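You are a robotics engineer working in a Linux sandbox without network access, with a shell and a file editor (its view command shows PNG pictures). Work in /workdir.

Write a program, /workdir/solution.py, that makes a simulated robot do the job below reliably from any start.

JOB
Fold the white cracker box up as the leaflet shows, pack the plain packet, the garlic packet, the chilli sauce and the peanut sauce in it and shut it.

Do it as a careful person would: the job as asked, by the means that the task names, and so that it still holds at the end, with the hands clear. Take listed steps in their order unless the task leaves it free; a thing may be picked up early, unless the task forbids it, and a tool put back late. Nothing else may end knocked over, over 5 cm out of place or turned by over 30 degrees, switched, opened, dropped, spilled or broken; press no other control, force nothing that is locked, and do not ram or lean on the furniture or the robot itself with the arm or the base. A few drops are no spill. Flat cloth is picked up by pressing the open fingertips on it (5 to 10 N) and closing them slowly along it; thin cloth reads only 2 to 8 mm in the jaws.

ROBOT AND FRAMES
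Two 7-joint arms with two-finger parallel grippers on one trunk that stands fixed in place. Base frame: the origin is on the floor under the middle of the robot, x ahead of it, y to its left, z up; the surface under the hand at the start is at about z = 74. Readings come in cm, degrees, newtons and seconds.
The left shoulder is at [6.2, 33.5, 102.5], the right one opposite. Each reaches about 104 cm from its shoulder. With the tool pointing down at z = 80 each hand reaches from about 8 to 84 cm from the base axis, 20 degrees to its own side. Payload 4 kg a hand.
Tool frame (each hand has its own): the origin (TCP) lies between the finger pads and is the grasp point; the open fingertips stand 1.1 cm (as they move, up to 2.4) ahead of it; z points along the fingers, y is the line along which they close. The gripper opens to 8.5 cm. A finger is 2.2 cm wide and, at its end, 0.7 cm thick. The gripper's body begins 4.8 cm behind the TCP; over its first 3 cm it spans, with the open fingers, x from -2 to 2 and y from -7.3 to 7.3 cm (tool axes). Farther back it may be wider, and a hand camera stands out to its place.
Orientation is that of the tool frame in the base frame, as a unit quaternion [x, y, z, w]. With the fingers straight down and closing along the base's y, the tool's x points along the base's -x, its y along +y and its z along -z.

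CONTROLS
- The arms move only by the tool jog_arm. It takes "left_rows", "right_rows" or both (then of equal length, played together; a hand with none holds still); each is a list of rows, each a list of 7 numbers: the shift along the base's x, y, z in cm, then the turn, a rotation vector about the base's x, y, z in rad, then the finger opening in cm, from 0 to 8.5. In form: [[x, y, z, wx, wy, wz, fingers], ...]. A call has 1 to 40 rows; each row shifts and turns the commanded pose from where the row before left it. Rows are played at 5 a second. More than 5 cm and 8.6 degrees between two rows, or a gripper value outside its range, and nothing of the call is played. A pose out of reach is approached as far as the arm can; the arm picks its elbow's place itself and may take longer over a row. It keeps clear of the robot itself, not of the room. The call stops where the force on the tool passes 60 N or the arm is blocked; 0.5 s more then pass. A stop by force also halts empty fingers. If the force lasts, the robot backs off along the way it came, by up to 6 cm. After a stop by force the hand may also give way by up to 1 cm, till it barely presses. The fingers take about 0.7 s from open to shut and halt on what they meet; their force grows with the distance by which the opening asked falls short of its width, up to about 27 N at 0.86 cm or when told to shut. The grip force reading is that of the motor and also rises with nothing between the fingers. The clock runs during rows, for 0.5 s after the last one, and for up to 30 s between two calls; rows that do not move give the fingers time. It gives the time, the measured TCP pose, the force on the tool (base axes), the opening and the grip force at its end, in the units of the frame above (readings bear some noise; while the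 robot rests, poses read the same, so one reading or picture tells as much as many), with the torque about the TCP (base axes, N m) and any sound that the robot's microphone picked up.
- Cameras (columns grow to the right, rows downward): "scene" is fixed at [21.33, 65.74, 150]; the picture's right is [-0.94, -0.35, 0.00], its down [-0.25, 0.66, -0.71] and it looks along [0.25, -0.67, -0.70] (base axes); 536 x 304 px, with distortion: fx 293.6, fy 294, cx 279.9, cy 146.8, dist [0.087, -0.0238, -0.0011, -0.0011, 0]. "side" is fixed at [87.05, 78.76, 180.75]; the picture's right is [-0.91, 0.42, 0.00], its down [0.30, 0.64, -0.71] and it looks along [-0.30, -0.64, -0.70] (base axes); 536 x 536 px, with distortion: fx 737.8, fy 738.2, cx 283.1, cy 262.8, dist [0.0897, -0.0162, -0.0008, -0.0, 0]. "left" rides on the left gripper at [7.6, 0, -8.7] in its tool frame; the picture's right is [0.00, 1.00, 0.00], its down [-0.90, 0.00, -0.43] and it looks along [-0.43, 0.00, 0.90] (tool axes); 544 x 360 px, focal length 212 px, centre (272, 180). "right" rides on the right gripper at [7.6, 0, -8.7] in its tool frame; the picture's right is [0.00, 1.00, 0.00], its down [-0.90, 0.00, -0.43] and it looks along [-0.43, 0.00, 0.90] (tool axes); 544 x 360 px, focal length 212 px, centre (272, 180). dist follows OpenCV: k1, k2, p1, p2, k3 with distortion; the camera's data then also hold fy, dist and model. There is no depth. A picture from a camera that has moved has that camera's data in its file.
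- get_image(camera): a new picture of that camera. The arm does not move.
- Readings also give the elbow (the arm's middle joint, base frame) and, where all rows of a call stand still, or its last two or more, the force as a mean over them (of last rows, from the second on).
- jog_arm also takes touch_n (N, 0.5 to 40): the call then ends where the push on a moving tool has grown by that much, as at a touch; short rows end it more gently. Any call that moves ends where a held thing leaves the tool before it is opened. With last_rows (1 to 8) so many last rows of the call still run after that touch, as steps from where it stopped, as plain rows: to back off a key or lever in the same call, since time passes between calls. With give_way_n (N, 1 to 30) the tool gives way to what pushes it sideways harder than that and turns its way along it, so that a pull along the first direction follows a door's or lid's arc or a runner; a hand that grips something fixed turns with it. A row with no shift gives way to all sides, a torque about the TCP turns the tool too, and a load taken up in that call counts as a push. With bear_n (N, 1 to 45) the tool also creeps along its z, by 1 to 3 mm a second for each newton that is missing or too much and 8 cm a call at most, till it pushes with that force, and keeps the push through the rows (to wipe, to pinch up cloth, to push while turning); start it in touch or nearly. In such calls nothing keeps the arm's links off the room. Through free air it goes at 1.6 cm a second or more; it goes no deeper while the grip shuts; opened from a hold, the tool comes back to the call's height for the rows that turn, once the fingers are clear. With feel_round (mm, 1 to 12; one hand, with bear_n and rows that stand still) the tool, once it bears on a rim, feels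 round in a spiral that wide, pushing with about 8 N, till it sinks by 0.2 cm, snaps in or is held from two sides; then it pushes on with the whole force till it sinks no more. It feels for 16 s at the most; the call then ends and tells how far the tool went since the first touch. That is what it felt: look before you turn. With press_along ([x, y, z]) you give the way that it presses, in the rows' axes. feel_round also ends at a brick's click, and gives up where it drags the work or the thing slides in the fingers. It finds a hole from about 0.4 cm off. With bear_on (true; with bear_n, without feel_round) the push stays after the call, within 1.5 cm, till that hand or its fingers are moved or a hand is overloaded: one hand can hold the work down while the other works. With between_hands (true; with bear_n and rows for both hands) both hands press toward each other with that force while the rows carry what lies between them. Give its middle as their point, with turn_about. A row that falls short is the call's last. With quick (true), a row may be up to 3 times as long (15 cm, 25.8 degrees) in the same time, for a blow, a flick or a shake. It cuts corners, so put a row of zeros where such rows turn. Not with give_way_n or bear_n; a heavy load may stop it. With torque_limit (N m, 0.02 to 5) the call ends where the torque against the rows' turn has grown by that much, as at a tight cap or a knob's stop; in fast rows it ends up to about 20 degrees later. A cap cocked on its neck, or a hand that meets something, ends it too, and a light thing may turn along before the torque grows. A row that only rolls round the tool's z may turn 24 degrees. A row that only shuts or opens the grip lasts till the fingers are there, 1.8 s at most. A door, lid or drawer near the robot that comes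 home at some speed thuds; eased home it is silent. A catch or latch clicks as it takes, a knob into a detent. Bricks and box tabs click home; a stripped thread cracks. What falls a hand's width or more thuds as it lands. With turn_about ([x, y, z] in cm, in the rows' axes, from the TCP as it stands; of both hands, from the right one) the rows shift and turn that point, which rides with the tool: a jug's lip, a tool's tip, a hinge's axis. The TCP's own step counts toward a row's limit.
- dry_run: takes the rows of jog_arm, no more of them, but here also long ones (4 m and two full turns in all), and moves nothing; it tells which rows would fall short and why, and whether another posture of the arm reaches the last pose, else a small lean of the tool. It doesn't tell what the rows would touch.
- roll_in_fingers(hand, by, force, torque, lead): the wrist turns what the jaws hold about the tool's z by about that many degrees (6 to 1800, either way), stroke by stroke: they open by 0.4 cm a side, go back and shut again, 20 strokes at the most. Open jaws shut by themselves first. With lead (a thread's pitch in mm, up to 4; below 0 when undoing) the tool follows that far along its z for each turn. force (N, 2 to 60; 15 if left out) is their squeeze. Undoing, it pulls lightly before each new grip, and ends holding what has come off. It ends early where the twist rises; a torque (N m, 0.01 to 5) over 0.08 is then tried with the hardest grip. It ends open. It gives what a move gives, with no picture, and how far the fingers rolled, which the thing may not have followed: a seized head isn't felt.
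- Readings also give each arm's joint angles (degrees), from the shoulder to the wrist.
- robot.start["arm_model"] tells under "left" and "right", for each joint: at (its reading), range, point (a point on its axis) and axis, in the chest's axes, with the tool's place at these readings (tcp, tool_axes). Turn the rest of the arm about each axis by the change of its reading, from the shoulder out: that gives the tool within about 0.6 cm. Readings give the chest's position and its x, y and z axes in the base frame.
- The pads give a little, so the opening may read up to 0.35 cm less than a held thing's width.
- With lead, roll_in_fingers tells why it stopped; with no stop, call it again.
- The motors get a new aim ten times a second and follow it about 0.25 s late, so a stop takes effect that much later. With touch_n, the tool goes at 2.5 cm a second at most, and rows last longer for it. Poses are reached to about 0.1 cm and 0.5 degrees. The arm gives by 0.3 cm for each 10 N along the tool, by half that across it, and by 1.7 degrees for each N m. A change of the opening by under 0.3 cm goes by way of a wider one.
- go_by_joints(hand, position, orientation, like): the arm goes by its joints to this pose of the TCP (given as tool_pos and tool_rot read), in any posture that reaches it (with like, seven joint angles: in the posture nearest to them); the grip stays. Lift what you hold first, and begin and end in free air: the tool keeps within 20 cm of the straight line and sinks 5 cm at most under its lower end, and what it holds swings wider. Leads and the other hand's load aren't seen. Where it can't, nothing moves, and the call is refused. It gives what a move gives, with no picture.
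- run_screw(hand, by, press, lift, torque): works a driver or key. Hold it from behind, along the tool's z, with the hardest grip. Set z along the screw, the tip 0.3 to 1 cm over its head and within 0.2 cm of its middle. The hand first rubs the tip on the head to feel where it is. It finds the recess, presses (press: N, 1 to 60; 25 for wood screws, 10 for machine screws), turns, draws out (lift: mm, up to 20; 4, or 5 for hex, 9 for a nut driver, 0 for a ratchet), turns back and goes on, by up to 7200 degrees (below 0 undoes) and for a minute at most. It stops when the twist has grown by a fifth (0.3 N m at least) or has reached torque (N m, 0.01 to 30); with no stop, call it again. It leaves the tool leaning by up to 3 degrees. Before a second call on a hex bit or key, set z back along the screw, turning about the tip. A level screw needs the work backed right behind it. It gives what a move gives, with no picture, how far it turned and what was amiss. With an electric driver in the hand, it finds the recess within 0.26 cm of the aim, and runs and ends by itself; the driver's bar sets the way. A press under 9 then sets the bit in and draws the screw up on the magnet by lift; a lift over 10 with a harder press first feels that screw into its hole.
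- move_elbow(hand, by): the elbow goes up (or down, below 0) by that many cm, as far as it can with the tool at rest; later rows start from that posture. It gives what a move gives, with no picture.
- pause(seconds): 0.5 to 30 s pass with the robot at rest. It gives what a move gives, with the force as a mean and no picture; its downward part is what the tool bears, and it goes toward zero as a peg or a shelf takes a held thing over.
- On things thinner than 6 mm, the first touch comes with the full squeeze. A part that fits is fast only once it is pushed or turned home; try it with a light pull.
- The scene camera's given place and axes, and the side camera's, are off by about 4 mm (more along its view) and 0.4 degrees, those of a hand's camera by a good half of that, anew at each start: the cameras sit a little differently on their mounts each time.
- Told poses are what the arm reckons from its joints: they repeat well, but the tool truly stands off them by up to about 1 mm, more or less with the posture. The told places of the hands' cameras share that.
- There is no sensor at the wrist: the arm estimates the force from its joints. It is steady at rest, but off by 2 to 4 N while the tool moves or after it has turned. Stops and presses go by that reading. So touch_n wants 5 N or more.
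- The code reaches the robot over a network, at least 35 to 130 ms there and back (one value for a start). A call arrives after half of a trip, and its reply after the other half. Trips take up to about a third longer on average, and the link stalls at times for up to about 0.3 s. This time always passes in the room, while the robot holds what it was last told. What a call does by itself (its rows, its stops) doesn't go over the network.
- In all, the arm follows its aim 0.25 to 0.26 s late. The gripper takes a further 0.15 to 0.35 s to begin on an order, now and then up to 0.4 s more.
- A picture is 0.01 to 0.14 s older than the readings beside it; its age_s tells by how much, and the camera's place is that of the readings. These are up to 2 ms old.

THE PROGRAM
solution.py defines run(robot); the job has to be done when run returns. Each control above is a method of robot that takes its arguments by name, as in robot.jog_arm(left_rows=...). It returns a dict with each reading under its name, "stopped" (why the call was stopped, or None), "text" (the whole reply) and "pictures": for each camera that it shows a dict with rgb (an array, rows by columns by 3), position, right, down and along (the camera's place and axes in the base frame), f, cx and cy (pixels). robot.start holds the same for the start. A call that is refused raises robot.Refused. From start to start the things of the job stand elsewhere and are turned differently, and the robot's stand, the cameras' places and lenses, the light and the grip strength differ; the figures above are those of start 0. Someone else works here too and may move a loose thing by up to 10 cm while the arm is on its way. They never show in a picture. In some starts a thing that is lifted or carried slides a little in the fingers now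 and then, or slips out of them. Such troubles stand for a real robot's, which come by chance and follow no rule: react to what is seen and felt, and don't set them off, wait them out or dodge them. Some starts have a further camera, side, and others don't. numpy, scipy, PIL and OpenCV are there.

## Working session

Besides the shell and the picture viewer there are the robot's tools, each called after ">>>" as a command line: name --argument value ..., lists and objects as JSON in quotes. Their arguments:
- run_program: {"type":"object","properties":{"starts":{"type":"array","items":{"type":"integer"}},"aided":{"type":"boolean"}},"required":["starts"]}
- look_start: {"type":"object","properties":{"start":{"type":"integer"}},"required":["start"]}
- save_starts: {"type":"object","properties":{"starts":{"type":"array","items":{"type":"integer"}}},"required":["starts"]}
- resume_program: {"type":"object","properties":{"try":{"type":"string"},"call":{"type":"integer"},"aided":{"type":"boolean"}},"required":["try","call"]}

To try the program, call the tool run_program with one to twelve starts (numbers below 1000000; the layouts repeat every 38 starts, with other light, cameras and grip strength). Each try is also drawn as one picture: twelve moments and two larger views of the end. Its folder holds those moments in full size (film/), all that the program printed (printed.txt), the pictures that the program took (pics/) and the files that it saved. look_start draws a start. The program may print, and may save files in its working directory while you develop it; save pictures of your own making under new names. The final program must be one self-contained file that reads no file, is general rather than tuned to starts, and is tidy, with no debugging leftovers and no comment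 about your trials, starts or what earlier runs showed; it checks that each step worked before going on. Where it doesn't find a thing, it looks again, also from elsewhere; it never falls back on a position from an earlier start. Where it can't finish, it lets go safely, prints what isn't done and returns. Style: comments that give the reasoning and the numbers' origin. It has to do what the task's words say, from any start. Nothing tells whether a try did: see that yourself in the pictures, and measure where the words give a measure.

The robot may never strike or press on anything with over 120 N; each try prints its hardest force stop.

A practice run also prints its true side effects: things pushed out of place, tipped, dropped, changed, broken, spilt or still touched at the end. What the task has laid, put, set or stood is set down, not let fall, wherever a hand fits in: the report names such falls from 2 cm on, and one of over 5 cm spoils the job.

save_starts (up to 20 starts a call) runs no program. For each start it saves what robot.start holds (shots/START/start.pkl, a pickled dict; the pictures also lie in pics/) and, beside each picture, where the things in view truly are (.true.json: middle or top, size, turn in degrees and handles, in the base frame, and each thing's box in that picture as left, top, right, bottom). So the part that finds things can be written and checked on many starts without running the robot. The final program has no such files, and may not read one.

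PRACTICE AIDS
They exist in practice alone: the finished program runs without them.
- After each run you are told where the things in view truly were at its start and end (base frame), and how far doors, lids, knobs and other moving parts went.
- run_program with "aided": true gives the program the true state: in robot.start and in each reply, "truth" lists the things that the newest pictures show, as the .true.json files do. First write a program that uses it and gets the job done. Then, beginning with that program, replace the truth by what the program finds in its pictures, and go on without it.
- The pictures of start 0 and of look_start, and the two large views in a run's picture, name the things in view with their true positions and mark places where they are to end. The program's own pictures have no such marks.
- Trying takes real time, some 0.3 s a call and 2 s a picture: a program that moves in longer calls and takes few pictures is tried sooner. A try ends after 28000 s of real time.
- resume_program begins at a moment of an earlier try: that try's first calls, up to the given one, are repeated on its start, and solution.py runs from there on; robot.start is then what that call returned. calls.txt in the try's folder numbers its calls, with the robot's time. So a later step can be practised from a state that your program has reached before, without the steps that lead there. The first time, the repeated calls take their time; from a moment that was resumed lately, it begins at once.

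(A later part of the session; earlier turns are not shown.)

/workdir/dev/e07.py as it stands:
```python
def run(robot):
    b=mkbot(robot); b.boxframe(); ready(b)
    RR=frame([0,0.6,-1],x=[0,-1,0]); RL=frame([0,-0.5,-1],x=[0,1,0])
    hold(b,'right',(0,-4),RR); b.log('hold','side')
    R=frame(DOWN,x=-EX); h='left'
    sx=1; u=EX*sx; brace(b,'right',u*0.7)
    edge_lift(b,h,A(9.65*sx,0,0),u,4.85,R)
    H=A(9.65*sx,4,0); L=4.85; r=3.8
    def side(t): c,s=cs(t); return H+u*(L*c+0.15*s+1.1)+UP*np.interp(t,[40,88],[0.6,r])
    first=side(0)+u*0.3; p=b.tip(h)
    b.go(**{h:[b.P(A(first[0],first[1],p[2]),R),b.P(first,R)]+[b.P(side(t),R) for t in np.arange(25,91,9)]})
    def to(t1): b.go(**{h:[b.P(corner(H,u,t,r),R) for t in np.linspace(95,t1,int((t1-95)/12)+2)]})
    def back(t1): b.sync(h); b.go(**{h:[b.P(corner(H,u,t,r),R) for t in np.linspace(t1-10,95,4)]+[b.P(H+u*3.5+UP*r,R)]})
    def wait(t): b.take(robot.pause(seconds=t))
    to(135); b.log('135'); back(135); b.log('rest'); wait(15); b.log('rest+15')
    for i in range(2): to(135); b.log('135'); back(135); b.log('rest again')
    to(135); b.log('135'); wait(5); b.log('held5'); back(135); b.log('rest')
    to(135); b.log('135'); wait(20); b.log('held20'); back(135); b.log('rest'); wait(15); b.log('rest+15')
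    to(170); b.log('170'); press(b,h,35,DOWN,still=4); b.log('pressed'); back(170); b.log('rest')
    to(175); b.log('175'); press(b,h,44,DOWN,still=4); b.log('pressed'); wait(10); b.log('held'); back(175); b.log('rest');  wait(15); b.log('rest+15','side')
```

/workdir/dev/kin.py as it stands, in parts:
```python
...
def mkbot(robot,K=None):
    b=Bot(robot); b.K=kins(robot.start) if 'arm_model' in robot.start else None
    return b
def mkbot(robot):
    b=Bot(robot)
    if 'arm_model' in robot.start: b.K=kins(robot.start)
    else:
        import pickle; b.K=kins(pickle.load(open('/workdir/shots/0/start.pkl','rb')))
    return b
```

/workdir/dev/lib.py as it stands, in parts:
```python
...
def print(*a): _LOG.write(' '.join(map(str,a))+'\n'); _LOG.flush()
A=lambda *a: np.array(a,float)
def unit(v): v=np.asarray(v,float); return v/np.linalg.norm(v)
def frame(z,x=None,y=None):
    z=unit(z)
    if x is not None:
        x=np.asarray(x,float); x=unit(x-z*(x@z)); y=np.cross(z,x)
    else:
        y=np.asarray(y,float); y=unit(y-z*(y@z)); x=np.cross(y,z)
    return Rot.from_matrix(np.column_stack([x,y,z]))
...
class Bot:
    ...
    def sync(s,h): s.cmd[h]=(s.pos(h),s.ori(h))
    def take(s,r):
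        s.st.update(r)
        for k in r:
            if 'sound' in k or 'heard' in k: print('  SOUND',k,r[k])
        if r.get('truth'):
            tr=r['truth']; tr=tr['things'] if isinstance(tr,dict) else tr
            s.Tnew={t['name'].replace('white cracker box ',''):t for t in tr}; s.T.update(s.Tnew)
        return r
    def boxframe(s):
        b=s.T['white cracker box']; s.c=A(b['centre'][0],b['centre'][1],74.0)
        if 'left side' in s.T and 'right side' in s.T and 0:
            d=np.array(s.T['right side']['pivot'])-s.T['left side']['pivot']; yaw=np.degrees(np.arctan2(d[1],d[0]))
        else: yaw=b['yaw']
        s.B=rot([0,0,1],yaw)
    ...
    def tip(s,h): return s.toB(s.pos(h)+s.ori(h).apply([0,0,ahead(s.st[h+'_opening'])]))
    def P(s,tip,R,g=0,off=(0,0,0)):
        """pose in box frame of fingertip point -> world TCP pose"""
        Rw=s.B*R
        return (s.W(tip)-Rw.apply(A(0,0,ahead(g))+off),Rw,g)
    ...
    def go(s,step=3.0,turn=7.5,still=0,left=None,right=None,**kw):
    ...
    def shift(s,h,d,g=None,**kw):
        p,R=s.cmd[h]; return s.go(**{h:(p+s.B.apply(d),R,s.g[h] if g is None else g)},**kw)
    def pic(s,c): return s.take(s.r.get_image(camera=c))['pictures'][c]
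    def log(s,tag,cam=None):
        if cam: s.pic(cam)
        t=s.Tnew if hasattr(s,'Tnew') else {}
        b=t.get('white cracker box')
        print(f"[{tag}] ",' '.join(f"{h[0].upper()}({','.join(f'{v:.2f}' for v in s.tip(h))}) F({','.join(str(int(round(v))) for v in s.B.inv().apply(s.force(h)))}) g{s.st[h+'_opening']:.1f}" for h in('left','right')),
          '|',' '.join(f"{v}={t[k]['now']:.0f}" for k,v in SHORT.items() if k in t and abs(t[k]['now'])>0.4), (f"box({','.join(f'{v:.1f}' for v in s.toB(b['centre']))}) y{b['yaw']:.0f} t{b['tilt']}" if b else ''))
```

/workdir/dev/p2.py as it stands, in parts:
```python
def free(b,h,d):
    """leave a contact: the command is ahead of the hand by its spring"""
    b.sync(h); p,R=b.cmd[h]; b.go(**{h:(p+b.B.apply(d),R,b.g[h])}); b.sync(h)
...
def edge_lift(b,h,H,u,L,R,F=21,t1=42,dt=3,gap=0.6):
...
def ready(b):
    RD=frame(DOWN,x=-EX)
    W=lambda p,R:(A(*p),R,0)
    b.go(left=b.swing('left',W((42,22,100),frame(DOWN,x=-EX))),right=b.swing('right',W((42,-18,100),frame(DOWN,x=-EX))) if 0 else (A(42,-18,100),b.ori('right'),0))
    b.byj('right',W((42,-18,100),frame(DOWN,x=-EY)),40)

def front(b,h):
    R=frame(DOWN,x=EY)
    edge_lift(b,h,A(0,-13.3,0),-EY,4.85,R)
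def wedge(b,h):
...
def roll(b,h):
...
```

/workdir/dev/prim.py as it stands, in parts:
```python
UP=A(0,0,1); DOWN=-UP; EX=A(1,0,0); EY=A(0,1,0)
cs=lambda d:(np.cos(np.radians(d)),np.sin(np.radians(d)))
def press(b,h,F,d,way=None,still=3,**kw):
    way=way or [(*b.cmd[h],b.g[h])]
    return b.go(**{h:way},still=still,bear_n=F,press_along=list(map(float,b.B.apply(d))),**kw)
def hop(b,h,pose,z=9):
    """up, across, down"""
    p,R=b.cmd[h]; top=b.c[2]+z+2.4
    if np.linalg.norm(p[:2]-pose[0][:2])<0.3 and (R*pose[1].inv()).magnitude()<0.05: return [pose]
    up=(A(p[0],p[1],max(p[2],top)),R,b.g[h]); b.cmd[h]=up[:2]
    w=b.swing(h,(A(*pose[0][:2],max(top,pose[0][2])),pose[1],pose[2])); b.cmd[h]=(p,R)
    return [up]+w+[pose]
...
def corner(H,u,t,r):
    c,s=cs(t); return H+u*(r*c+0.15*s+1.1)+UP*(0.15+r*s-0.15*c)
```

```bash
cd /workdir; cat >> dev/p2.py <<'E'
def hold(b,h,pt,R,lean=A(0,0,0),F=43,g=0):
    d=unit(DOWN+0.2*lean)
    for i in range(3):
        b.go(**{h:hop(b,h,b.P(A(pt[0],pt[1],0.5)-d*0.7,R,g))})
        r=press(b,h,F,d,bear_on=True)
        if not r['stopped']: return
        free(b,h,UP*2)
E
sed -i "s/hold(b,'right',(0,-4),RR)/hold(b,'right',(0,-2),RR,EX)/; s/; brace(b,'right',u\*0.7)//" dev/e07.py; ./mk prim.py p2.py e07.py
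```

```text
(no output)
```

>>> run_program --starts '[0]' --aided true

```text
start 0: the program ran to its end; ended at 141 s after 34 calls; force stops 0; side effects: order box is still touched; picture: runs/027_start0/film.png
truly, at the start (base frame, cm): white cracker box middle [42.6, 1.0, 74.1], turned 7.0 degrees; plain packet middle [37.1, -39.3, 75.7], turned -35.0 degrees; white cracker box inside top [42.6, 1.2, 74.3], turned 7.0 degrees; garlic packet middle [51.4, -29.9, 75.7], turned 180.0 degrees; chilli sauce middle [38.8, -28.4, 75.7], turned 44.0 degrees; peanut sauce middle [59.7, -17.4, 75.7], turned 169.0 degrees; white cracker box left side middle [30.6, -0.6, 74.1], turned to -0.0 degrees (shut 90.0, open 0.0); white cracker box back wall middle [41.2, 11.5, 74.1], turned to -0.0 degrees (shut 90.0, open 0.0); white cracker box left back ear middle [29.3, 9.9, 74.1], turned to 0.0 degrees (shut 90.0, open 0.0); white cracker box front wall middle [44.0, -9.5, 74.1], turned to -0.0 degrees (shut 90.0, open 0.0); white cracker box left front ear middle [32.0, -11.2, 74.1], turned to -0.0 degrees (shut 90.0, open 0.0); white cracker box wall top middle [44.3, -12.2, 74.1], turned to -0.0 degrees (shut 90.0, open 0.0); white cracker box right side middle [54.6, 2.5, 74.1], turned to 0.0 degrees (shut 90.0, open 0.0); white cracker box lid middle [39.9, 21.4, 74.1], turned to -0.0 degrees (shut 90.0, open 0.0); white cracker box right back ear middle [53.2, 13.0, 74.1], turned to 0.0 degrees (shut 90.0, open 0.0); white cracker box left lid wing middle [28.9, 20.3, 74.1], turned to 0.0 degrees (shut 90.0, open 0.0)
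truly, at the end (base frame, cm): white cracker box middle [42.9, 1.3, 74.1], turned 8.0 degrees; plain packet middle [37.1, -39.3, 75.7], turned -35.0 degrees; white cracker box inside top [42.9, 1.5, 74.3], turned 8.0 degrees; garlic packet middle [51.4, -29.9, 75.7], turned 180.0 degrees; chilli sauce middle [38.8, -28.4, 75.7], turned 44.0 degrees; peanut sauce middle [59.7, -17.4, 75.7], turned 169.0 degrees; white cracker box right side middle [52.2, 2.6, 76.5], turned to 97.0 degrees (shut 90.0, open 0.0); white cracker box right back ear middle [52.7, 12.5, 76.8], turned to -45.2 degrees (shut 90.0, open 0.0); white cracker box front wall middle [44.4, -9.2, 74.2], turned to 0.1 degrees (shut 90.0, open 0.0); white cracker box wall top middle [44.8, -11.9, 74.2], turned to -0.0 degrees (shut 90.0, open 0.0); white cracker box left side middle [31.0, -0.4, 74.2], turned to 0.3 degrees (shut 90.0, open 0.0); white cracker box inner wall middle [45.2, -14.6, 74.2], turned to -0.0 degrees (shut 90.0, open 0.0); white cracker box right front ear middle [55.6, -6.9, 76.8], turned to -45.1 degrees (shut 90.0, open 0.0); white cracker box back wall middle [41.5, 11.8, 74.2], turned to 0.3 degrees (shut 90.0, open 0.0); white cracker box left front ear middle [32.5, -11.0, 74.2], turned to 0.0 degrees (shut 90.0, open 0.0); white cracker box right lid wing middle [50.9, 23.6, 74.2], turned to 0.0 degrees (shut 90.0, open 0.0)
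truly, parts that move: white cracker box left side turns from 90 (shut) to 0 (open) degrees: -0 at the start, -0 to 0.3 on the way, 0.3 at the end; white cracker box back wall turns from 90 (shut) to 0 (open) degrees: -0 at the start, -0 to 0.4 on the way, 0.3 at the end; white cracker box left back ear turns from 90 (shut) to 0 (open) degrees: 0 at the start, 0 to 0.1 on the way, 0.1 at the end; white cracker box front wall turns from 90 (shut) to 0 (open) degrees: -0 at the start, -0 to 0.1 on the way, 0.1 at the end; white cracker box left front ear turns from 90 (shut) to 0 (open) degrees: -0 at the start, -0 to -0 on the way, 0 at the end; white cracker box wall top turns from 90 (shut) to 0 (open) degrees: -0 at the start, -0 to -0 on the way, -0 at the end; white cracker box right side turns from 90 (shut) to 0 (open) degrees: 0 at the start, 0 to 162.1 on the way, 97 at the end; white cracker box lid turns from 90 (shut) to 0 (open) degrees: -0 at the start, -0 to -0 on the way, -0 at the end
```

```bash
cd /workdir; ./lg
```

```text
runs/027_start0
02:10:31
byj right [  54.   16.   40.  100.  -11.   68. -101.] [52.4, 15.3, 38.4, 100.5, -10.3, 67.6, -101.1] None
[hold]  L(1.83,20.91,23.57) F(0,0,-1) R(-0.00,-2.02,0.82) F(-10,-6,40) |  box(0.0,0.0,0.1) y7 t0
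[down]  L(16.19,-0.01,0.01) F(-2,1,2) R(0.03,-2.00,0.81) F(-10,-7,43) |  box(0.0,0.0,0.1) y7 t0
[bear]  L(15.55,0.12,0.35) F(20,-1,-1) R(0.02,-1.97,0.81) F(-11,-6,42) | RS=4 box(0.0,0.0,0.1) y8 t0
[lifted]  L(13.10,0.14,4.26) F(12,3,13) R(0.03,-1.95,0.81) F(-10,-6,42) | RS=62 box(0.0,0.1,0.1) y8 t0
  !short left 1.6 1.4 
[free]  L(16.17,0.05,4.09) F(0,1,0) R(0.04,-1.95,0.81) F(-10,-6,41) | RS=27 box(0.0,0.1,0.1) y8 t0
[135]  L(8.44,4.02,3.09) F(4,2,1) R(0.07,-1.93,0.81) F(-9,-5,41) | RS=130 box(0.0,0.1,0.1) y8 t0
[rest]  L(12.88,4.00,3.58) F(-1,1,-2) R(0.08,-1.92,0.81) F(-10,-6,41) | RS=66 box(0.0,0.1,0.1) y8 t0
[rest+15]  L(12.92,4.03,3.63) F(0,1,-2) R(0.14,-1.87,0.82) F(-9,-5,40) | RS=66 box(0.1,0.1,0.1) y8 t0
[135]  L(8.25,3.98,2.96) F(5,1,1) R(0.15,-1.86,0.81) F(-10,-5,42) | RS=135 RFE=-1 RBE=-1 box(0.1,0.1,0.1) y8 t0
[rest again]  L(12.78,3.93,3.66) F(-1,1,0) R(0.15,-1.86,0.81) F(-10,-5,42) | RS=70 RFE=-1 RBE=-1 box(0.1,0.2,0.1) y8 t0
[135]  L(8.22,4.01,2.96) F(6,0,1) R(0.16,-1.85,0.81) F(-9,-5,42) | RS=135 RFE=-2 RBE=-2 box(0.1,0.2,0.1) y8 t0
[rest again]  L(12.69,4.00,3.56) F(0,1,0) R(0.16,-1.85,0.81) F(-8,-5,43) | RS=73 RFE=-1 RBE=-1 box(0.1,0.2,0.1) y8 t0
[135]  L(8.13,3.95,3.00) F(5,1,2) R(0.17,-1.85,0.81) F(-10,-5,42) | RS=136 RFE=-2 RBE=-2 box(0.1,0.2,0.1) y8 t0
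[held5]  L(8.10,3.96,2.96) F(4,1,2) R(0.18,-1.84,0.81) F(-9,-5,42) | RS=136 RFE=-4 RBE=-4 box(0.1,0.2,0.1) y8 t0
[rest]  L(12.82,3.98,3.55) F(-1,1,-1) R(0.20,-1.83,0.81) F(-8,-4,42) | RS=80 RFE=-1 RBE=-1 box(0.1,0.2,0.1) y8 t0
[135]  L(8.18,4.01,2.99) F(6,1,2) R(0.20,-1.83,0.81) F(-8,-5,42) | RS=136 RFE=-2 RBE=-2 box(0.2,0.2,0.1) y8 t0
[held20]  L(8.17,4.07,2.96) F(6,2,1) R(0.26,-1.80,0.83) F(-7,-4,40) | RS=136 RFE=-4 RBE=-4 box(0.2,0.2,0.1) y8 t0
[rest]  L(12.82,3.91,3.57) F(-1,0,-2) R(0.26,-1.79,0.83) F(-7,-4,41) | RS=81 RFE=-1 RBE=-1 box(0.2,0.2,0.1) y8 t0
[rest+15]  L(12.83,3.94,3.58) F(-2,0,-1) R(0.33,-1.77,0.82) F(-7,-3,40) | RS=81 RFE=-1 RBE=-1 box(0.2,0.3,0.1) y8 t0
  !short left 1.5 0.6 
[170]  L(7.71,3.95,2.35) F(10,6,24) R(0.34,-1.77,0.82) F(-6,-3,41) | RS=147 RFE=-26 RBE=-26 box(0.2,0.3,0.1) y8 t0
[pressed]  L(7.28,3.92,1.43) F(0,9,36) R(0.34,-1.77,0.82) F(-6,-3,40) | RS=162 RFE=-79 RBE=-79 box(0.2,0.3,0.1) y8 t0
  !short left 2.1 0.5 
[rest]  L(12.51,3.96,1.75) F(-1,1,0) R(0.34,-1.77,0.82) F(-8,-3,43) | RS=91 RFE=-39 RBE=-39 box(0.2,0.3,0.1) y8 t0
[175]  L(7.36,4.01,1.57) F(2,4,16) R(0.36,-1.76,0.82) F(-6,-2,42) | RS=160 RFE=-76 RBE=-76 box(0.3,0.3,0.1) y8 t0
[pressed]  L(7.32,4.00,1.40) F(-4,10,44) R(0.36,-1.76,0.82) F(-6,-2,40) | RS=162 RFE=-79 RBE=-79 box(0.3,0.3,0.1) y8 t0
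[held]  L(7.40,3.96,1.40) F(-3,8,42) R(0.39,-1.77,0.82) F(-7,-2,41) | RS=162 RFE=-79 RBE=-79 box(0.3,0.3,0.1) y8 t0
  !short left 2.4 0.3 
[rest]  L(12.84,4.05,1.44) F(0,1,-1) R(0.39,-1.77,0.85) F(-8,-3,43) | RS=98 RFE=-45 RBE=-45 box(0.3,0.3,0.1) y8 t0
[rest+15]  L(12.84,4.09,1.41) F(-1,1,-2) R(0.45,-1.75,0.85) F(-7,-3,41) | RS=97 RFE=-45 RBE=-45 box(0.3,0.3,0.1) y8 t0
```

```bash
cd /workdir
cat >> dev/p2.py <<'E'
def overfold(b,h,H,u,L,R,t1,r=3.8,z0=0.6,dwell=6):
    def side(t): c,s=cs(t); return H+u*(L*c+0.15*s+1.1)+UP*np.interp(t,[40,88],[z0,r])
    first=side(0)+u*0.3
    p=b.tip(h)
    way=[b.P(A(first[0],first[1],p[2]),R),b.P(first,R)]
    way+=[b.P(side(t),R) for t in np.arange(25,91,9)]+[b.P(corner(H,u,t,r),R) for t in np.linspace(100,t1,int((t1-100)/10)+2)]
    b.go(**{h:way}); b.log('over')
    def angle():
        q=b.tip(h)-H; a=q@u-1.1; z=q[2]-0.15
        return np.degrees(np.arctan2(z,a)+np.arcsin(0.15/np.hypot(a,z)))
    for i in range(3):
        t=angle(); c,s=cs(t)
        if t>t1-1.5: break
        p,Q=b.cmd[h]; d=(-u*s+UP*c)*min(0.8,r*np.radians(t1-t)*1.6)
        b.take(b.r.jog_arm(**{h+'_rows':[[*map(float,b.B.apply(d)),0,0,0,0]]})); b.log(f'more {t:.0f}->{angle():.0f}')
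    b.take(b.r.pause(seconds=dwell)); b.log(f'held {angle():.0f}')
    free(b,h,UP*1.5+u*0.5); q=b.tip(h)
    b.go(**{h:[b.P(q+UP*2.0+u*1.5,R),b.P(H+u*2.0+UP*7,R)]}); b.sync(h); b.log('off')
def ear(b,h,sx,sy,R,t1,alpha=88,r=3.6,z=1.3,dwell=4):
    u=EX*sx; H=A(sx*(9.65+z/np.tan(np.radians(alpha))),sy*7.8,z)
    def at(t):
        c,s=cs(t); e=EY*sy*c-u*s; m=-EY*sy*s-u*c
        return H+r*e-(0.15+abs(m[0])*1.1+abs(m[1])*0.9)*m
    first=at(0)+u*3.0
    b.go(**{h:hop(b,h,b.P(first,R),z=7)+[b.P(at(t),R) for t in np.linspace(0,t1,10)]},still=1); b.log('ear')
    b.take(b.r.pause(seconds=dwell))
    b.go(**{h:[b.P(at(t1)-u*1.5+UP*1,R),b.P(at(t1)-u*2+UP*6,R)]}); b.sync(h)
E
cat > dev/e03.py <<'E'
def run(robot):
    b=mkbot(robot); b.boxframe(); ready(b)
    RR=frame([0,0.6,-1],x=[0,-1,0]); RL=frame([0,-0.5,-1],x=[0,1,0])
    R=frame(DOWN,x=-EX); b.pic('side')
    for sx in (1,-1):
        u=EX*sx
        hold(b,'right',(0,-2),RR,u); b.log('hold')
        edge_lift(b,'left',A(9.65*sx,0,0),u,4.85,R)
        overfold(b,'left',A(9.65*sx,4,0),u,4.85,R,148)
        free(b,'right',UP*2); b.boxframe()
    hold(b,'right',(0,-3),RR)
    for sx in (-1,1):
        ear(b,'left',sx,1,R,155); b.log('ear off')
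    free(b,'right',UP*4); b.boxframe()
    b.go(left=b.swing('left',b.P([0,14,12],RL)),right=hop(b,'right',b.P([0,-14,12],frame(DOWN,x=EX)),z=12))
    hold(b,'left',(0,3.0),RL,-EY); b.log('hold','side')
    R=frame(DOWN,x=EX)
    for sx in (-1,1):
        ear(b,'right',sx,-1,R,145); b.log('ear off')
    front(b,'right'); wedge(b,'right'); roll(b,'right')
E
./mk prim.py p2.py e03.py
```

```text
(no output)
```

>>> run_program --starts '[0]' --aided true

```text
start 0: the program ran to its end; ended at 172 s after 73 calls; force stops 0; side effects: order box is still touched; picture: runs/028_start0/film.png
truly, at the start (base frame, cm): white cracker box middle [42.6, 1.0, 74.1], turned 7.0 degrees; plain packet middle [37.1, -39.3, 75.7], turned -35.0 degrees; white cracker box inside top [42.6, 1.2, 74.3], turned 7.0 degrees; garlic packet middle [51.4, -29.9, 75.7], turned 180.0 degrees; chilli sauce middle [38.8, -28.4, 75.7], turned 44.0 degrees; peanut sauce middle [59.7, -17.4, 75.7], turned 169.0 degrees; white cracker box left side middle [30.6, -0.6, 74.1], turned to -0.0 degrees (shut 90.0, open 0.0); white cracker box back wall middle [41.2, 11.5, 74.1], turned to -0.0 degrees (shut 90.0, open 0.0); white cracker box left back ear middle [29.3, 9.9, 74.1], turned to 0.0 degrees (shut 90.0, open 0.0); white cracker box front wall middle [44.0, -9.5, 74.1], turned to -0.0 degrees (shut 90.0, open 0.0); white cracker box left front ear middle [32.0, -11.2, 74.1], turned to -0.0 degrees (shut 90.0, open 0.0); white cracker box wall top middle [44.3, -12.2, 74.1], turned to -0.0 degrees (shut 90.0, open 0.0); white cracker box right side middle [54.6, 2.5, 74.1], turned to 0.0 degrees (shut 90.0, open 0.0); white cracker box lid middle [39.9, 21.4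, 74.1], turned to -0.0 degrees (shut 90.0, open 0.0); white cracker box right back ear middle [53.2, 13.0, 74.1], turned to 0.0 degrees (shut 90.0, open 0.0); white cracker box left lid wing middle [28.9, 20.3, 74.1], turned to 0.0 degrees (shut 90.0, open 0.0)
truly, at the end (base frame, cm): white cracker box middle [43.1, 0.9, 74.1], turned 6.0 degrees; plain packet middle [37.1, -39.3, 75.7], turned -35.0 degrees; white cracker box inside top [43.1, 1.1, 74.3], turned 6.0 degrees; garlic packet middle [51.4, -29.9, 75.7], turned 180.0 degrees; chilli sauce middle [38.8, -28.4, 75.7], turned 44.0 degrees; peanut sauce middle [59.7, -17.4, 75.7], turned 169.0 degrees; white cracker box inner wall middle [44.2, -8.7, 80.1], turned to 67.7 degrees (shut 90.0, open 0.0); white cracker box back wall middle [42.0, 11.4, 74.2], turned to 0.4 degrees (shut 90.0, open 0.0); white cracker box left back ear middle [35.2, 8.0, 76.8], turned to 88.7 degrees (shut 90.0, open 0.0); white cracker box right back ear middle [49.3, 9.6, 76.7], turned to 86.4 degrees (shut 90.0, open 0.0); white cracker box wall top middle [44.4, -10.3, 78.2], turned to 18.5 degrees (shut 90.0, open 0.0); white cracker box front wall middle [44.2, -8.7, 76.0], turned to 51.3 degrees (shut 90.0, open 0.0); white cracker box left side middle [33.3, -0.2, 76.6], turned to 85.0 degrees (shut 90.0, open 0.0); white cracker box right side middle [52.9, 1.9, 76.6], turned to 87.1 degrees (shut 90.0, open 0.0); white cracker box left front ear middle [37.1, -7.9, 76.8], turned to 83.8 degrees (shut 90.0, open 0.0); white cracker box right front ear middle [50.8, -6.4, 76.7], turned to 85.0 degrees (shut 90.0, open 0.0)
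truly, parts that move: white cracker box left side turns from 90 (shut) to 0 (open) degrees: -0 at the start, -0 to 144.5 on the way, 85 at the end; white cracker box back wall turns from 90 (shut) to 0 (open) degrees: -0 at the start, -0 to 0.4 on the way, 0.4 at the end; white cracker box left back ear turns from 90 (shut) to 0 (open) degrees: 0 at the start, -23.1 to 153.5 on the way, 88.7 at the end; white cracker box front wall turns from 90 (shut) to 0 (open) degrees: -0 at the start, -0 to 92.8 on the way, 51.3 at the end; white cracker box left front ear turns from 90 (shut) to 0 (open) degrees: -0 at the start, -23.1 to 144.9 on the way, 83.8 at the end; white cracker box wall top turns from 90 (shut) to 0 (open) degrees: -0 at the start, -0 to 36.6 on the way, 18.5 at the end; white cracker box right side turns from 90 (shut) to 0 (open) degrees: 0 at the start, 0 to 156.1 on the way, 87.1 at the end; white cracker box lid turns from 90 (shut) to 0 (open) degrees: -0 at the start, -0.2 to -0 on the way, -0.2 at the end
```

```bash
cd /workdir; ./lg
```

```text
runs/028_start0
02:14:11
byj right [  54.   16.   40.  100.  -11.   68. -101.] [52.4, 15.3, 38.4, 100.5, -10.3, 67.6, -101.1] None
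[hold]  L(1.83,20.91,23.57) F(0,1,0) R(-0.04,-2.01,0.82) F(-11,-6,39) |  box(0.0,0.0,0.1) y7 t0
[down]  L(16.22,-0.01,0.01) F(-1,2,2) R(0.00,-1.99,0.82) F(-11,-6,41) |  box(0.0,0.0,0.1) y7 t0
[bear]  L(15.57,0.04,0.31) F(19,-1,-1) R(0.00,-1.98,0.81) F(-11,-6,42) | RS=3 box(0.0,0.0,0.1) y7 t0
[lifted]  L(13.23,0.13,4.19) F(11,2,11) R(-0.01,-1.94,0.81) F(-10,-6,41) | RS=60 box(0.0,0.1,0.1) y8 t0
  !short left 1.6 1.6 
[free]  L(16.22,0.06,4.12) F(0,1,-1) R(-0.01,-1.94,0.81) F(-10,-6,42) | RS=26 box(0.0,0.1,0.1) y8 t0
[over]  L(8.05,3.99,2.83) F(6,1,6) R(0.01,-1.92,0.82) F(-9,-5,41) | RS=137 RFE=-4 RBE=-4 box(0.0,0.1,0.1) y8 t0
[more 138->143]  L(7.83,3.98,2.55) F(7,3,10) R(0.01,-1.92,0.82) F(-9,-5,40) | RS=142 RFE=-14 RBE=-14 box(0.0,0.1,0.1) y8 t0
[more 143->147]  L(7.64,3.98,2.31) F(9,5,15) R(0.01,-1.92,0.82) F(-9,-5,41) | RS=146 RFE=-25 RBE=-25 box(0.0,0.1,0.1) y8 t0
[held 156]  L(7.34,3.97,1.80) F(7,2,5) R(0.03,-1.91,0.82) F(-9,-4,41) | RS=156 RFE=-63 RBE=-63 box(0.0,0.1,0.1) y8 t0
[off]  L(11.59,4.00,7.05) F(-1,0,0) R(0.05,-1.90,0.82) F(-10,-5,41) | RS=91 RFE=-32 RBE=-32 box(0.0,0.1,0.1) y8 t0
  !short right 2.0 1.0 
[hold]  L(11.55,3.71,7.03) F(0,1,-1) R(0.03,-1.94,0.82) F(-1,-4,38) | RS=91 RFE=-32 RBE=-32 box(0.0,0.0,0.1) y8 t0
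[down]  L(-16.16,0.02,-0.17) F(0,1,0) R(0.03,-1.93,0.82) F(-1,-6,43) | RS=91 RFE=-32 RBE=-32 box(0.0,0.0,0.1) y8 t0
[bear]  L(-15.28,0.14,-0.07) F(-18,2,2) R(0.28,-1.89,0.82) F(1,-4,41) | RS=91 RFE=-32 RBE=-32 box(0.2,0.1,0.1) y7 t0
[lifted]  L(-13.49,0.21,3.45) F(-16,5,9) R(0.51,-1.84,0.84) F(5,-2,43) | LS=49 RS=91 RFE=-32 RBE=-32 box(0.5,0.1,0.1) y7 t0
[free]  L(-16.81,-0.01,4.15) F(1,1,-1) R(0.51,-1.84,0.84) F(4,-3,43) | LS=20 RS=91 RFE=-32 RBE=-32 box(0.5,0.1,0.1) y7 t0
[over]  L(-7.80,3.96,2.58) F(-5,0,7) R(0.51,-1.83,0.84) F(5,-2,42) | LS=136 RS=91 LFE=-3 RFE=-32 LBE=-3 RBE=-32 box(0.5,0.1,0.1) y7 t0
[more 143->147]  L(-7.60,3.98,2.39) F(-8,1,11) R(0.51,-1.83,0.84) F(5,-3,42) | LS=141 RS=91 LFE=-12 RFE=-32 LBE=-12 RBE=-32 box(0.5,0.1,0.1) y7 t0
[held 150]  L(-7.46,3.96,2.22) F(-6,1,9) R(0.51,-1.83,0.84) F(6,-3,42) | LS=144 RS=91 LFE=-23 RFE=-32 LBE=-23 RBE=-32 box(0.5,0.1,0.1) y7 t0
[off]  L(-11.56,3.98,7.05) F(1,1,-2) R(0.51,-1.82,0.84) F(4,-3,42) | LS=85 RS=91 LFE=-9 RFE=-32 LBE=-9 RBE=-32 box(0.5,0.1,0.1) y7 t0
  !short right 2.1 1.5 
[ear]  L(-6.75,5.15,1.31) F(1,1,-1) R(0.01,-3.06,0.82) F(-4,-7,43) | LS=82 RS=91 LFE=-9 RFE=-32 LBE=154 box(0.1,-0.0,0.1) y6 t0
[ear off]  L(-4.70,5.15,7.29) F(0,1,-2) R(0.03,-3.03,0.82) F(-4,-6,42) | LS=79 RS=91 LFE=-9 RFE=-32 LBE=89 RBE=-32 box(0.1,-0.0,0.1) y6 t0
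[ear]  L(6.78,5.21,1.20) F(-2,2,-2) R(0.04,-3.01,0.82) F(-4,-5,43) | LS=79 RS=87 LFE=-9 RFE=-32 LBE=89 RBE=149 box(0.1,-0.0,0.1) y6 t0
[ear off]  L(4.81,5.23,7.20) F(1,1,-2) R(0.05,-2.98,0.83) F(-5,-6,44) | LS=79 RS=84 LFE=-9 RFE=-32 LBE=89 RBE=87 box(0.1,-0.0,0.1) y6 t0
  !short right 2.1 1.2 
[hold]  L(0.02,2.98,0.71) F(-9,14,39) R(0.02,-13.95,12.01) F(2,0,0) | LS=79 RS=84 LFE=-9 LBE=89 RBE=86 box(0.1,-0.0,0.1) y6 t0
[ear]  L(0.11,2.89,0.72) F(-9,14,40) R(-6.32,-5.72,1.30) F(2,-1,0) | LS=83 RS=84 LFE=144 LBE=89 RBE=86 box(0.2,-0.1,0.1) y6 t0
[ear off]  L(0.11,2.82,0.73) F(-8,12,39) R(-4.25,-5.73,7.21) F(1,1,1) | LS=79 RS=84 LFE=84 LBE=89 RBE=86 box(0.2,-0.2,0.1) y6 t0
[ear]  L(0.13,2.78,0.73) F(-8,11,39) R(6.39,-5.73,1.30) F(0,-1,0) | LS=79 RS=88 LFE=84 RFE=142 LBE=89 RBE=86 box(0.2,-0.2,0.1) y6 t0
[ear off]  L(0.14,2.76,0.72) F(-7,12,41) R(4.32,-5.73,7.29) F(3,1,1) | LS=79 RS=85 LFE=84 RFE=82 LBE=89 RBE=86 box(0.2,-0.2,0.1) y6 t0
[down]  L(0.16,2.74,0.72) F(-8,11,40) R(0.01,-19.83,-0.01) F(2,1,1) | LS=79 RS=85 LFE=84 RFE=82 LBE=89 RBE=86 box(0.3,-0.3,0.1) y6 t0
[bear]  L(0.16,2.74,0.72) F(-8,12,40) R(0.02,-19.58,0.03) F(2,-21,6) | LS=79 RS=85 LFE=84 RFE=82 LBE=89 RBE=86 box(0.3,-0.3,0.1) y6 t0
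[lifted]  L(0.17,2.75,0.72) F(-8,12,40) R(0.10,-17.26,3.31) F(2,-4,3) | LS=79 RS=85 LFE=84 RFE=82 LBE=89 RBE=86 FW=1 WT=13 IW=47 box(0.3,-0.2,0.1) y6 t0
[free]  L(0.17,2.75,0.72) F(-8,12,41) R(-0.05,-21.23,4.20) F(2,3,0) | LS=79 RS=85 LFE=84 RFE=82 LBE=89 RBE=86 WT=1 IW=20 box(0.3,-0.2,0.1) y6 t0
[under]  L(0.18,2.74,0.72) F(-7,12,41) R(0.01,-16.47,0.88) F(2,-2,0) | LS=79 RS=85 LFE=84 RFE=82 LBE=89 RBE=86 FW=9 WT=9 IW=37 box(0.3,-0.3,0.1) y6 t0
[wedge 98]  L(0.19,2.74,0.72) F(-7,11,40) R(-0.07,-8.14,7.91) F(3,-1,3) | LS=79 RS=84 LFE=89 RFE=89 LBE=89 RBE=86 FW=89 WT=6 IW=30 box(0.3,-0.3,0.1) y6 t0
[off]  L(0.22,2.71,0.69) F(-7,12,41) R(-0.01,-17.03,9.97) F(2,2,1) | LS=79 RS=84 LFE=84 RFE=82 LBE=89 RBE=86 FW=42 WT=1 IW=21 box(0.3,-0.3,0.1) y6 t0
[behind]  L(0.23,2.70,0.69) F(-6,11,40) R(-0.05,-17.65,5.60) F(2,0,0) | LS=79 RS=84 LFE=84 RFE=82 LBE=89 RBE=86 FW=42 WT=1 IW=21 box(0.3,-0.3,0.1) y6 t0
[upright]  L(0.23,2.69,0.69) F(-7,11,40) R(-0.01,-7.35,7.80) F(2,-2,1) | LS=79 RS=84 LFE=91 RFE=91 LBE=89 RBE=86 FW=91 WT=7 IW=31 box(0.3,-0.3,0.1) y6 t0
[top]  L(0.23,2.69,0.69) F(-6,12,42) R(0.13,-4.36,5.98) F(2,-3,8) | LS=79 RS=83 LFE=104 RFE=118 LBE=89 RBE=86 FW=93 WT=33 IW=49 box(0.3,-0.3,0.1) y6 t0
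[straddle]  L(0.24,2.68,0.69) F(-7,11,41) R(0.14,-6.21,4.09) F(2,0,7) g5.2 | LS=80 RS=83 LFE=95 RFE=96 LBE=89 RBE=86 FW=91 WT=32 IW=58 box(0.3,-0.3,0.1) y6 t0
[down 24]  L(0.24,2.68,0.69) F(-7,11,41) R(0.15,-6.46,3.53) F(0,-6,12) g4.3 | LS=81 RS=83 LFE=92 RFE=94 LBE=89 RBE=86 FW=91 WT=22 IW=87 box(0.3,-0.3,0.1) y6 t0
[down 48]  L(0.24,2.67,0.69) F(-7,12,41) R(0.17,-6.75,3.22) F(-1,-6,15) g3.5 | LS=83 RS=83 LFE=92 RFE=92 LBE=89 RBE=86 FW=91 WT=22 IW=103 box(0.3,-0.3,0.1) y6 t0
[down 72]  L(0.25,2.67,0.69) F(-7,11,41) R(0.17,-7.10,3.07) F(-2,-4,18) g3.0 | LS=84 RS=84 LFE=90 RFE=90 LBE=89 RBE=86 FW=90 WT=26 IW=109 box(0.3,-0.3,0.1) y6 t0
[down 90]  L(0.25,2.67,0.69) F(-7,11,41) R(0.19,-7.34,2.90) F(0,1,16) g2.6 | LS=85 RS=85 LFE=90 RFE=90 LBE=89 RBE=86 FW=89 WT=29 IW=113 box(0.3,-0.3,0.1) y6 t0
[pinch]  L(0.26,2.67,0.69) F(-7,11,41) R(0.20,-7.66,2.63) F(0,-2,13) g1.9 | LS=86 RS=86 LFE=90 RFE=90 LBE=89 RBE=86 FW=90 WT=37 IW=119 box(0.3,-0.3,0.1) y6 t0
[]
[open]  L(0.26,2.65,0.69) F(-7,11,41) R(0.19,-7.57,2.73) F(1,3,3) g3.1 | LS=87 RS=87 LFE=89 RFE=89 LBE=89 RBE=86 FW=88 WT=30 IW=113 box(0.3,-0.3,0.1) y6 t0
[up]  L(0.27,2.65,0.69) F(-6,11,41) R(0.08,-7.66,9.19) F(1,0,0) g3.0 | LS=85 RS=87 LFE=84 RFE=85 LBE=89 RBE=86 FW=51 WT=18 IW=68 box(0.3,-0.3,0.1) y6 t0
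```

```bash
cd /workdir
tail -22 runs/028_start0/calls.txt | cut -c1-150; ./pv right 2
```

```text
52 137.9 s jog_arm
53 141.3 s jog_arm
54 142.3 s jog_arm
55 143.5 s jog_arm
56 145.5 s jog_arm
57 148.4 s jog_arm
58 150.0 s jog_arm
59 153.8 s jog_arm
60 156.0 s jog_arm
61 157.6 s jog_arm
62 160.9 s jog_arm
63 161.0 s get_image
64 162.3 s jog_arm
65 164.1 s jog_arm
66 164.2 s get_image
67 165.4 s jog_arm
68 166.4 s jog_arm
69 168.3 s jog_arm
70 171.0 s jog_arm
71 172.2 s jog_arm
72 172.3 s get_image
73 172.4 s get_image
['088_right.png', '096_right.png']
```

View /workdir/view/a.png

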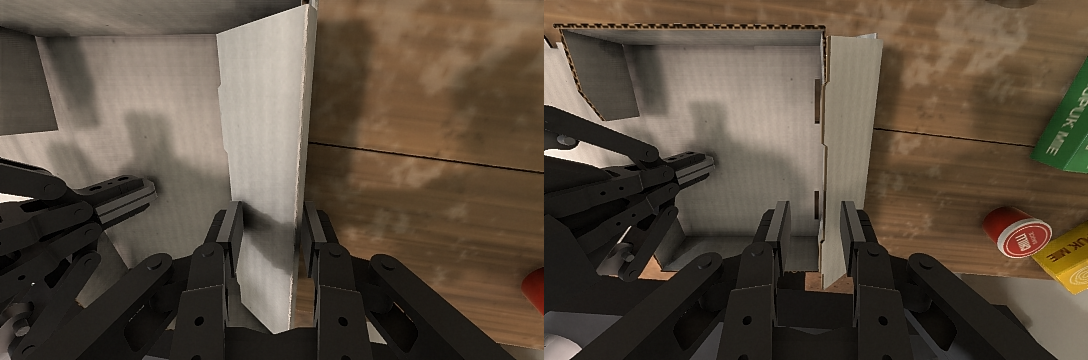

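```bash
cd /workdir; cat > dev/e06.py <<'E'
def run(robot):
    b=mkbot(robot); b.pic('side'); b.boxframe(); h='right'; b.log('start')
    def pose(y,z,lean,g,back=0.0):
        c,s=cs(lean); R=frame([0,s,-c],x=EX)
        return b.P(A(0,y,z),R,g,A(0,-(g/2+back),0))
    b.go(**{h:[pose(-4.8,2.6,0,3.5),pose(-4.8,0.8,0,3.5)]},still=2); b.log('deep')
    for g in (2.5,1.8,1.0,0):
        r=b.go(**{h:[pose(-8.3+g,0.8,0,g)]},still=3); b.log(f'pinch {g} grip {b.st["right_grip_force"]}')
    print(r['text'][-400:])
    b.pic(h)
    r=b.shift(h,[0,0.8,0],g=3,still=3); b.log('open')
    b.shift(h,[0,0,7]); b.log('up','side'); b.pic(h)
E
./mk prim.py p2.py e06.py
```

```text
(no output)
```

>>> resume_program --try "028_start0" --call 68 --aided true

```text
start 0: the program ran to its end; ended at 178 s after 11 calls; force stops 0; side effects: order box is still touched; picture: runs/029_start0/film.png
truly, at the start (base frame, cm): white cracker box middle [42.6, 1.0, 74.1], turned 7.0 degrees; plain packet middle [37.1, -39.3, 75.7], turned -35.0 degrees; white cracker box inside top [42.6, 1.2, 74.3], turned 7.0 degrees; garlic packet middle [51.4, -29.9, 75.7], turned 180.0 degrees; chilli sauce middle [38.8, -28.4, 75.7], turned 44.0 degrees; peanut sauce middle [59.7, -17.4, 75.7], turned 169.0 degrees; white cracker box left side middle [30.6, -0.6, 74.1], turned to -0.0 degrees (shut 90.0, open 0.0); white cracker box back wall middle [41.2, 11.5, 74.1], turned to -0.0 degrees (shut 90.0, open 0.0); white cracker box left back ear middle [29.3, 9.9, 74.1], turned to 0.0 degrees (shut 90.0, open 0.0); white cracker box front wall middle [44.0, -9.5, 74.1], turned to -0.0 degrees (shut 90.0, open 0.0); white cracker box left front ear middle [32.0, -11.2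, 74.1], turned to -0.0 degrees (shut 90.0, open 0.0); white cracker box wall top middle [44.3, -12.2, 74.1], turned to -0.0 degrees (shut 90.0, open 0.0); white cracker box right side middle [54.6, 2.5, 74.1], turned to 0.0 degrees (shut 90.0, open 0.0); white cracker box lid middle [39.9, 21.4, 74.1], turned to -0.0 degrees (shut 90.0, open 0.0); white cracker box right back ear middle [53.2, 13.0, 74.1], turned to 0.0 degrees (shut 90.0, open 0.0); white cracker box left lid wing middle [28.9, 20.3, 74.1], turned to 0.0 degrees (shut 90.0, open 0.0)
truly, at the end (base frame, cm): white cracker box middle [43.2, 0.8, 74.1], turned 6.0 degrees; plain packet middle [37.1, -39.3, 75.7], turned -35.0 degrees; white cracker box inside top [43.2, 0.9, 74.3], turned 6.0 degrees; garlic packet middle [51.4, -29.9, 75.7], turned 180.0 degrees; chilli sauce middle [38.8, -28.4, 75.7], turned 44.0 degrees; peanut sauce middle [59.7, -17.4, 75.7], turned 169.0 degrees; white cracker box inner wall middle [44.2, -8.4, 79.7], turned to 72.4 degrees (shut 90.0, open 0.0); white cracker box wall top middle [44.4, -10.4, 78.3], turned to 27.0 degrees (shut 90.0, open 0.0); white cracker box back wall middle [42.1, 11.3, 74.2], turned to 0.5 degrees (shut 90.0, open 0.0); white cracker box front wall middle [44.2, -8.8, 76.0], turned to 51.4 degrees (shut 90.0, open 0.0); white cracker box left back ear middle [35.2, 7.8, 76.8], turned to 88.7 degrees (shut 90.0, open 0.0); white cracker box right back ear middle [49.3, 9.5, 76.6], turned to 86.4 degrees (shut 90.0, open 0.0); white cracker box left front ear middle [37.1, -8.1, 76.8], turned to 83.8 degrees (shut 90.0, open 0.0); white cracker box right front ear middle [50.8, -6.5, 76.7], turned to 85.6 degrees (shut 90.0, open 0.0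); white cracker box left side middle [33.4, -0.3, 76.6], turned to 85.0 degrees (shut 90.0, open 0.0); white cracker box right side middle [52.9, 1.8, 76.6], turned to 87.8 degrees (shut 90.0, open 0.0)
truly, parts that move: white cracker box left side turns from 90 (shut) to 0 (open) degrees: -0 at the start, -0 to 144.5 on the way, 85 at the end; white cracker box back wall turns from 90 (shut) to 0 (open) degrees: -0 at the start, -0 to 0.5 on the way, 0.5 at the end; white cracker box left back ear turns from 90 (shut) to 0 (open) degrees: 0 at the start, -23.1 to 153.5 on the way, 88.7 at the end; white cracker box front wall turns from 90 (shut) to 0 (open) degrees: -0 at the start, -0 to 92.8 on the way, 51.4 at the end; white cracker box left front ear turns from 90 (shut) to 0 (open) degrees: -0 at the start, -23.1 to 144.9 on the way, 83.8 at the end; white cracker box wall top turns from 90 (shut) to 0 (open) degrees: -0 at the start, -0 to 57.6 on the way, 27 at the end; white cracker box right side turns from 90 (shut) to 0 (open) degrees: 0 at the start, 0 to 156.1 on the way, 87.8 at the end; white cracker box lid turns from 90 (shut) to 0 (open) degrees: -0 at the start, -0.2 to -0 on the way, -0.2 at the end
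```

```bash
cd /workdir; ./lg
```

```text
runs/029_start0
02:57:13
[start]  L(-0.01,3.01,0.69) F(-7,11,41) R(-0.08,-7.00,2.90) F(0,1,16) g2.6 | LS=85 RS=85 LFE=90 RFE=90 LBE=89 RBE=86 FW=89 WT=30 IW=113 box(0.0,0.0,0.1) y6 t0
[deep]  L(0.00,3.01,0.69) F(-7,11,41) R(-0.24,-6.59,0.31) F(-1,2,7) g3.5 | LS=86 RS=86 LFE=89 RFE=89 LBE=89 RBE=86 FW=88 WT=26 IW=114 box(0.0,0.0,0.1) y6 t0
[pinch 2.5 grip 13.4]  L(0.01,2.98,0.69) F(-6,11,41) R(-0.21,-6.82,0.31) F(-1,7,4) g3.0 | LS=86 RS=86 LFE=90 RFE=90 LBE=89 RBE=86 FW=90 WT=23 IW=124 box(0.0,0.0,0.1) y6 t0
[pinch 1.8 grip 13.4]  L(0.03,2.94,0.72) F(-6,9,40) R(-0.19,-7.13,0.30) F(0,7,6) g2.5 | LS=87 RS=87 LFE=90 RFE=90 LBE=89 RBE=86 FW=90 WT=32 IW=125 box(0.1,-0.1,0.1) y6 t0
[pinch 1.0 grip 11.1]  L(0.04,2.92,0.72) F(-6,10,41) R(-0.17,-7.60,0.28) F(2,8,4) g1.5 | LS=87 RS=87 LFE=90 RFE=90 LBE=89 RBE=86 FW=90 WT=47 IW=124 box(0.1,-0.1,0.1) y6 t0
[pinch 0 grip 26.5]  L(0.04,2.90,0.72) F(-5,10,40) R(-0.15,-7.94,0.29) F(-1,10,6) g0.9 | LS=88 RS=88 LFE=90 RFE=90 LBE=89 RBE=86 FW=91 WT=57 IW=122 box(0.1,-0.1,0.1) y6 t0
2]
right_mean force: [-1.56, 9.58, 5.89]
right_torque: [-0.65, 0.27, -0.46]
right_opening: 0.91
right_grip_force: 26.5
right_joint angles: [39.9, 42.2, 8.4, 103.9, -10.1, 34.7, -19.0]
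right_elbow: [28.1, -15.19, 133.58]
right joints allow a turn about the tool's z of: [200.0, -260.0]
chest position: [-0.07, 0.02, 102.47]
chest axes: [[1.0, 0.0, 0.0008], [0.0, 1.0, -0.0002], [-0.0008, 0.0002, 1.0]]
[open]  L(0.05,2.90,0.72) F(-6,9,41) R(-0.03,-7.69,0.26) F(2,1,4) g3.0 | LS=88 RS=88 LFE=90 RFE=90 LBE=89 RBE=86 FW=90 WT=46 IW=118 box(0.1,-0.1,0.1) y6 t0
[up]  L(0.04,2.86,0.71) F(-5,8,40) R(-0.13,-7.79,7.00) F(1,3,1) g3.0 | LS=85 RS=88 LFE=84 RFE=86 LBE=89 RBE=86 FW=51 WT=27 IW=72 BW=0 box(0.1,-0.1,0.1) y6 t0
```

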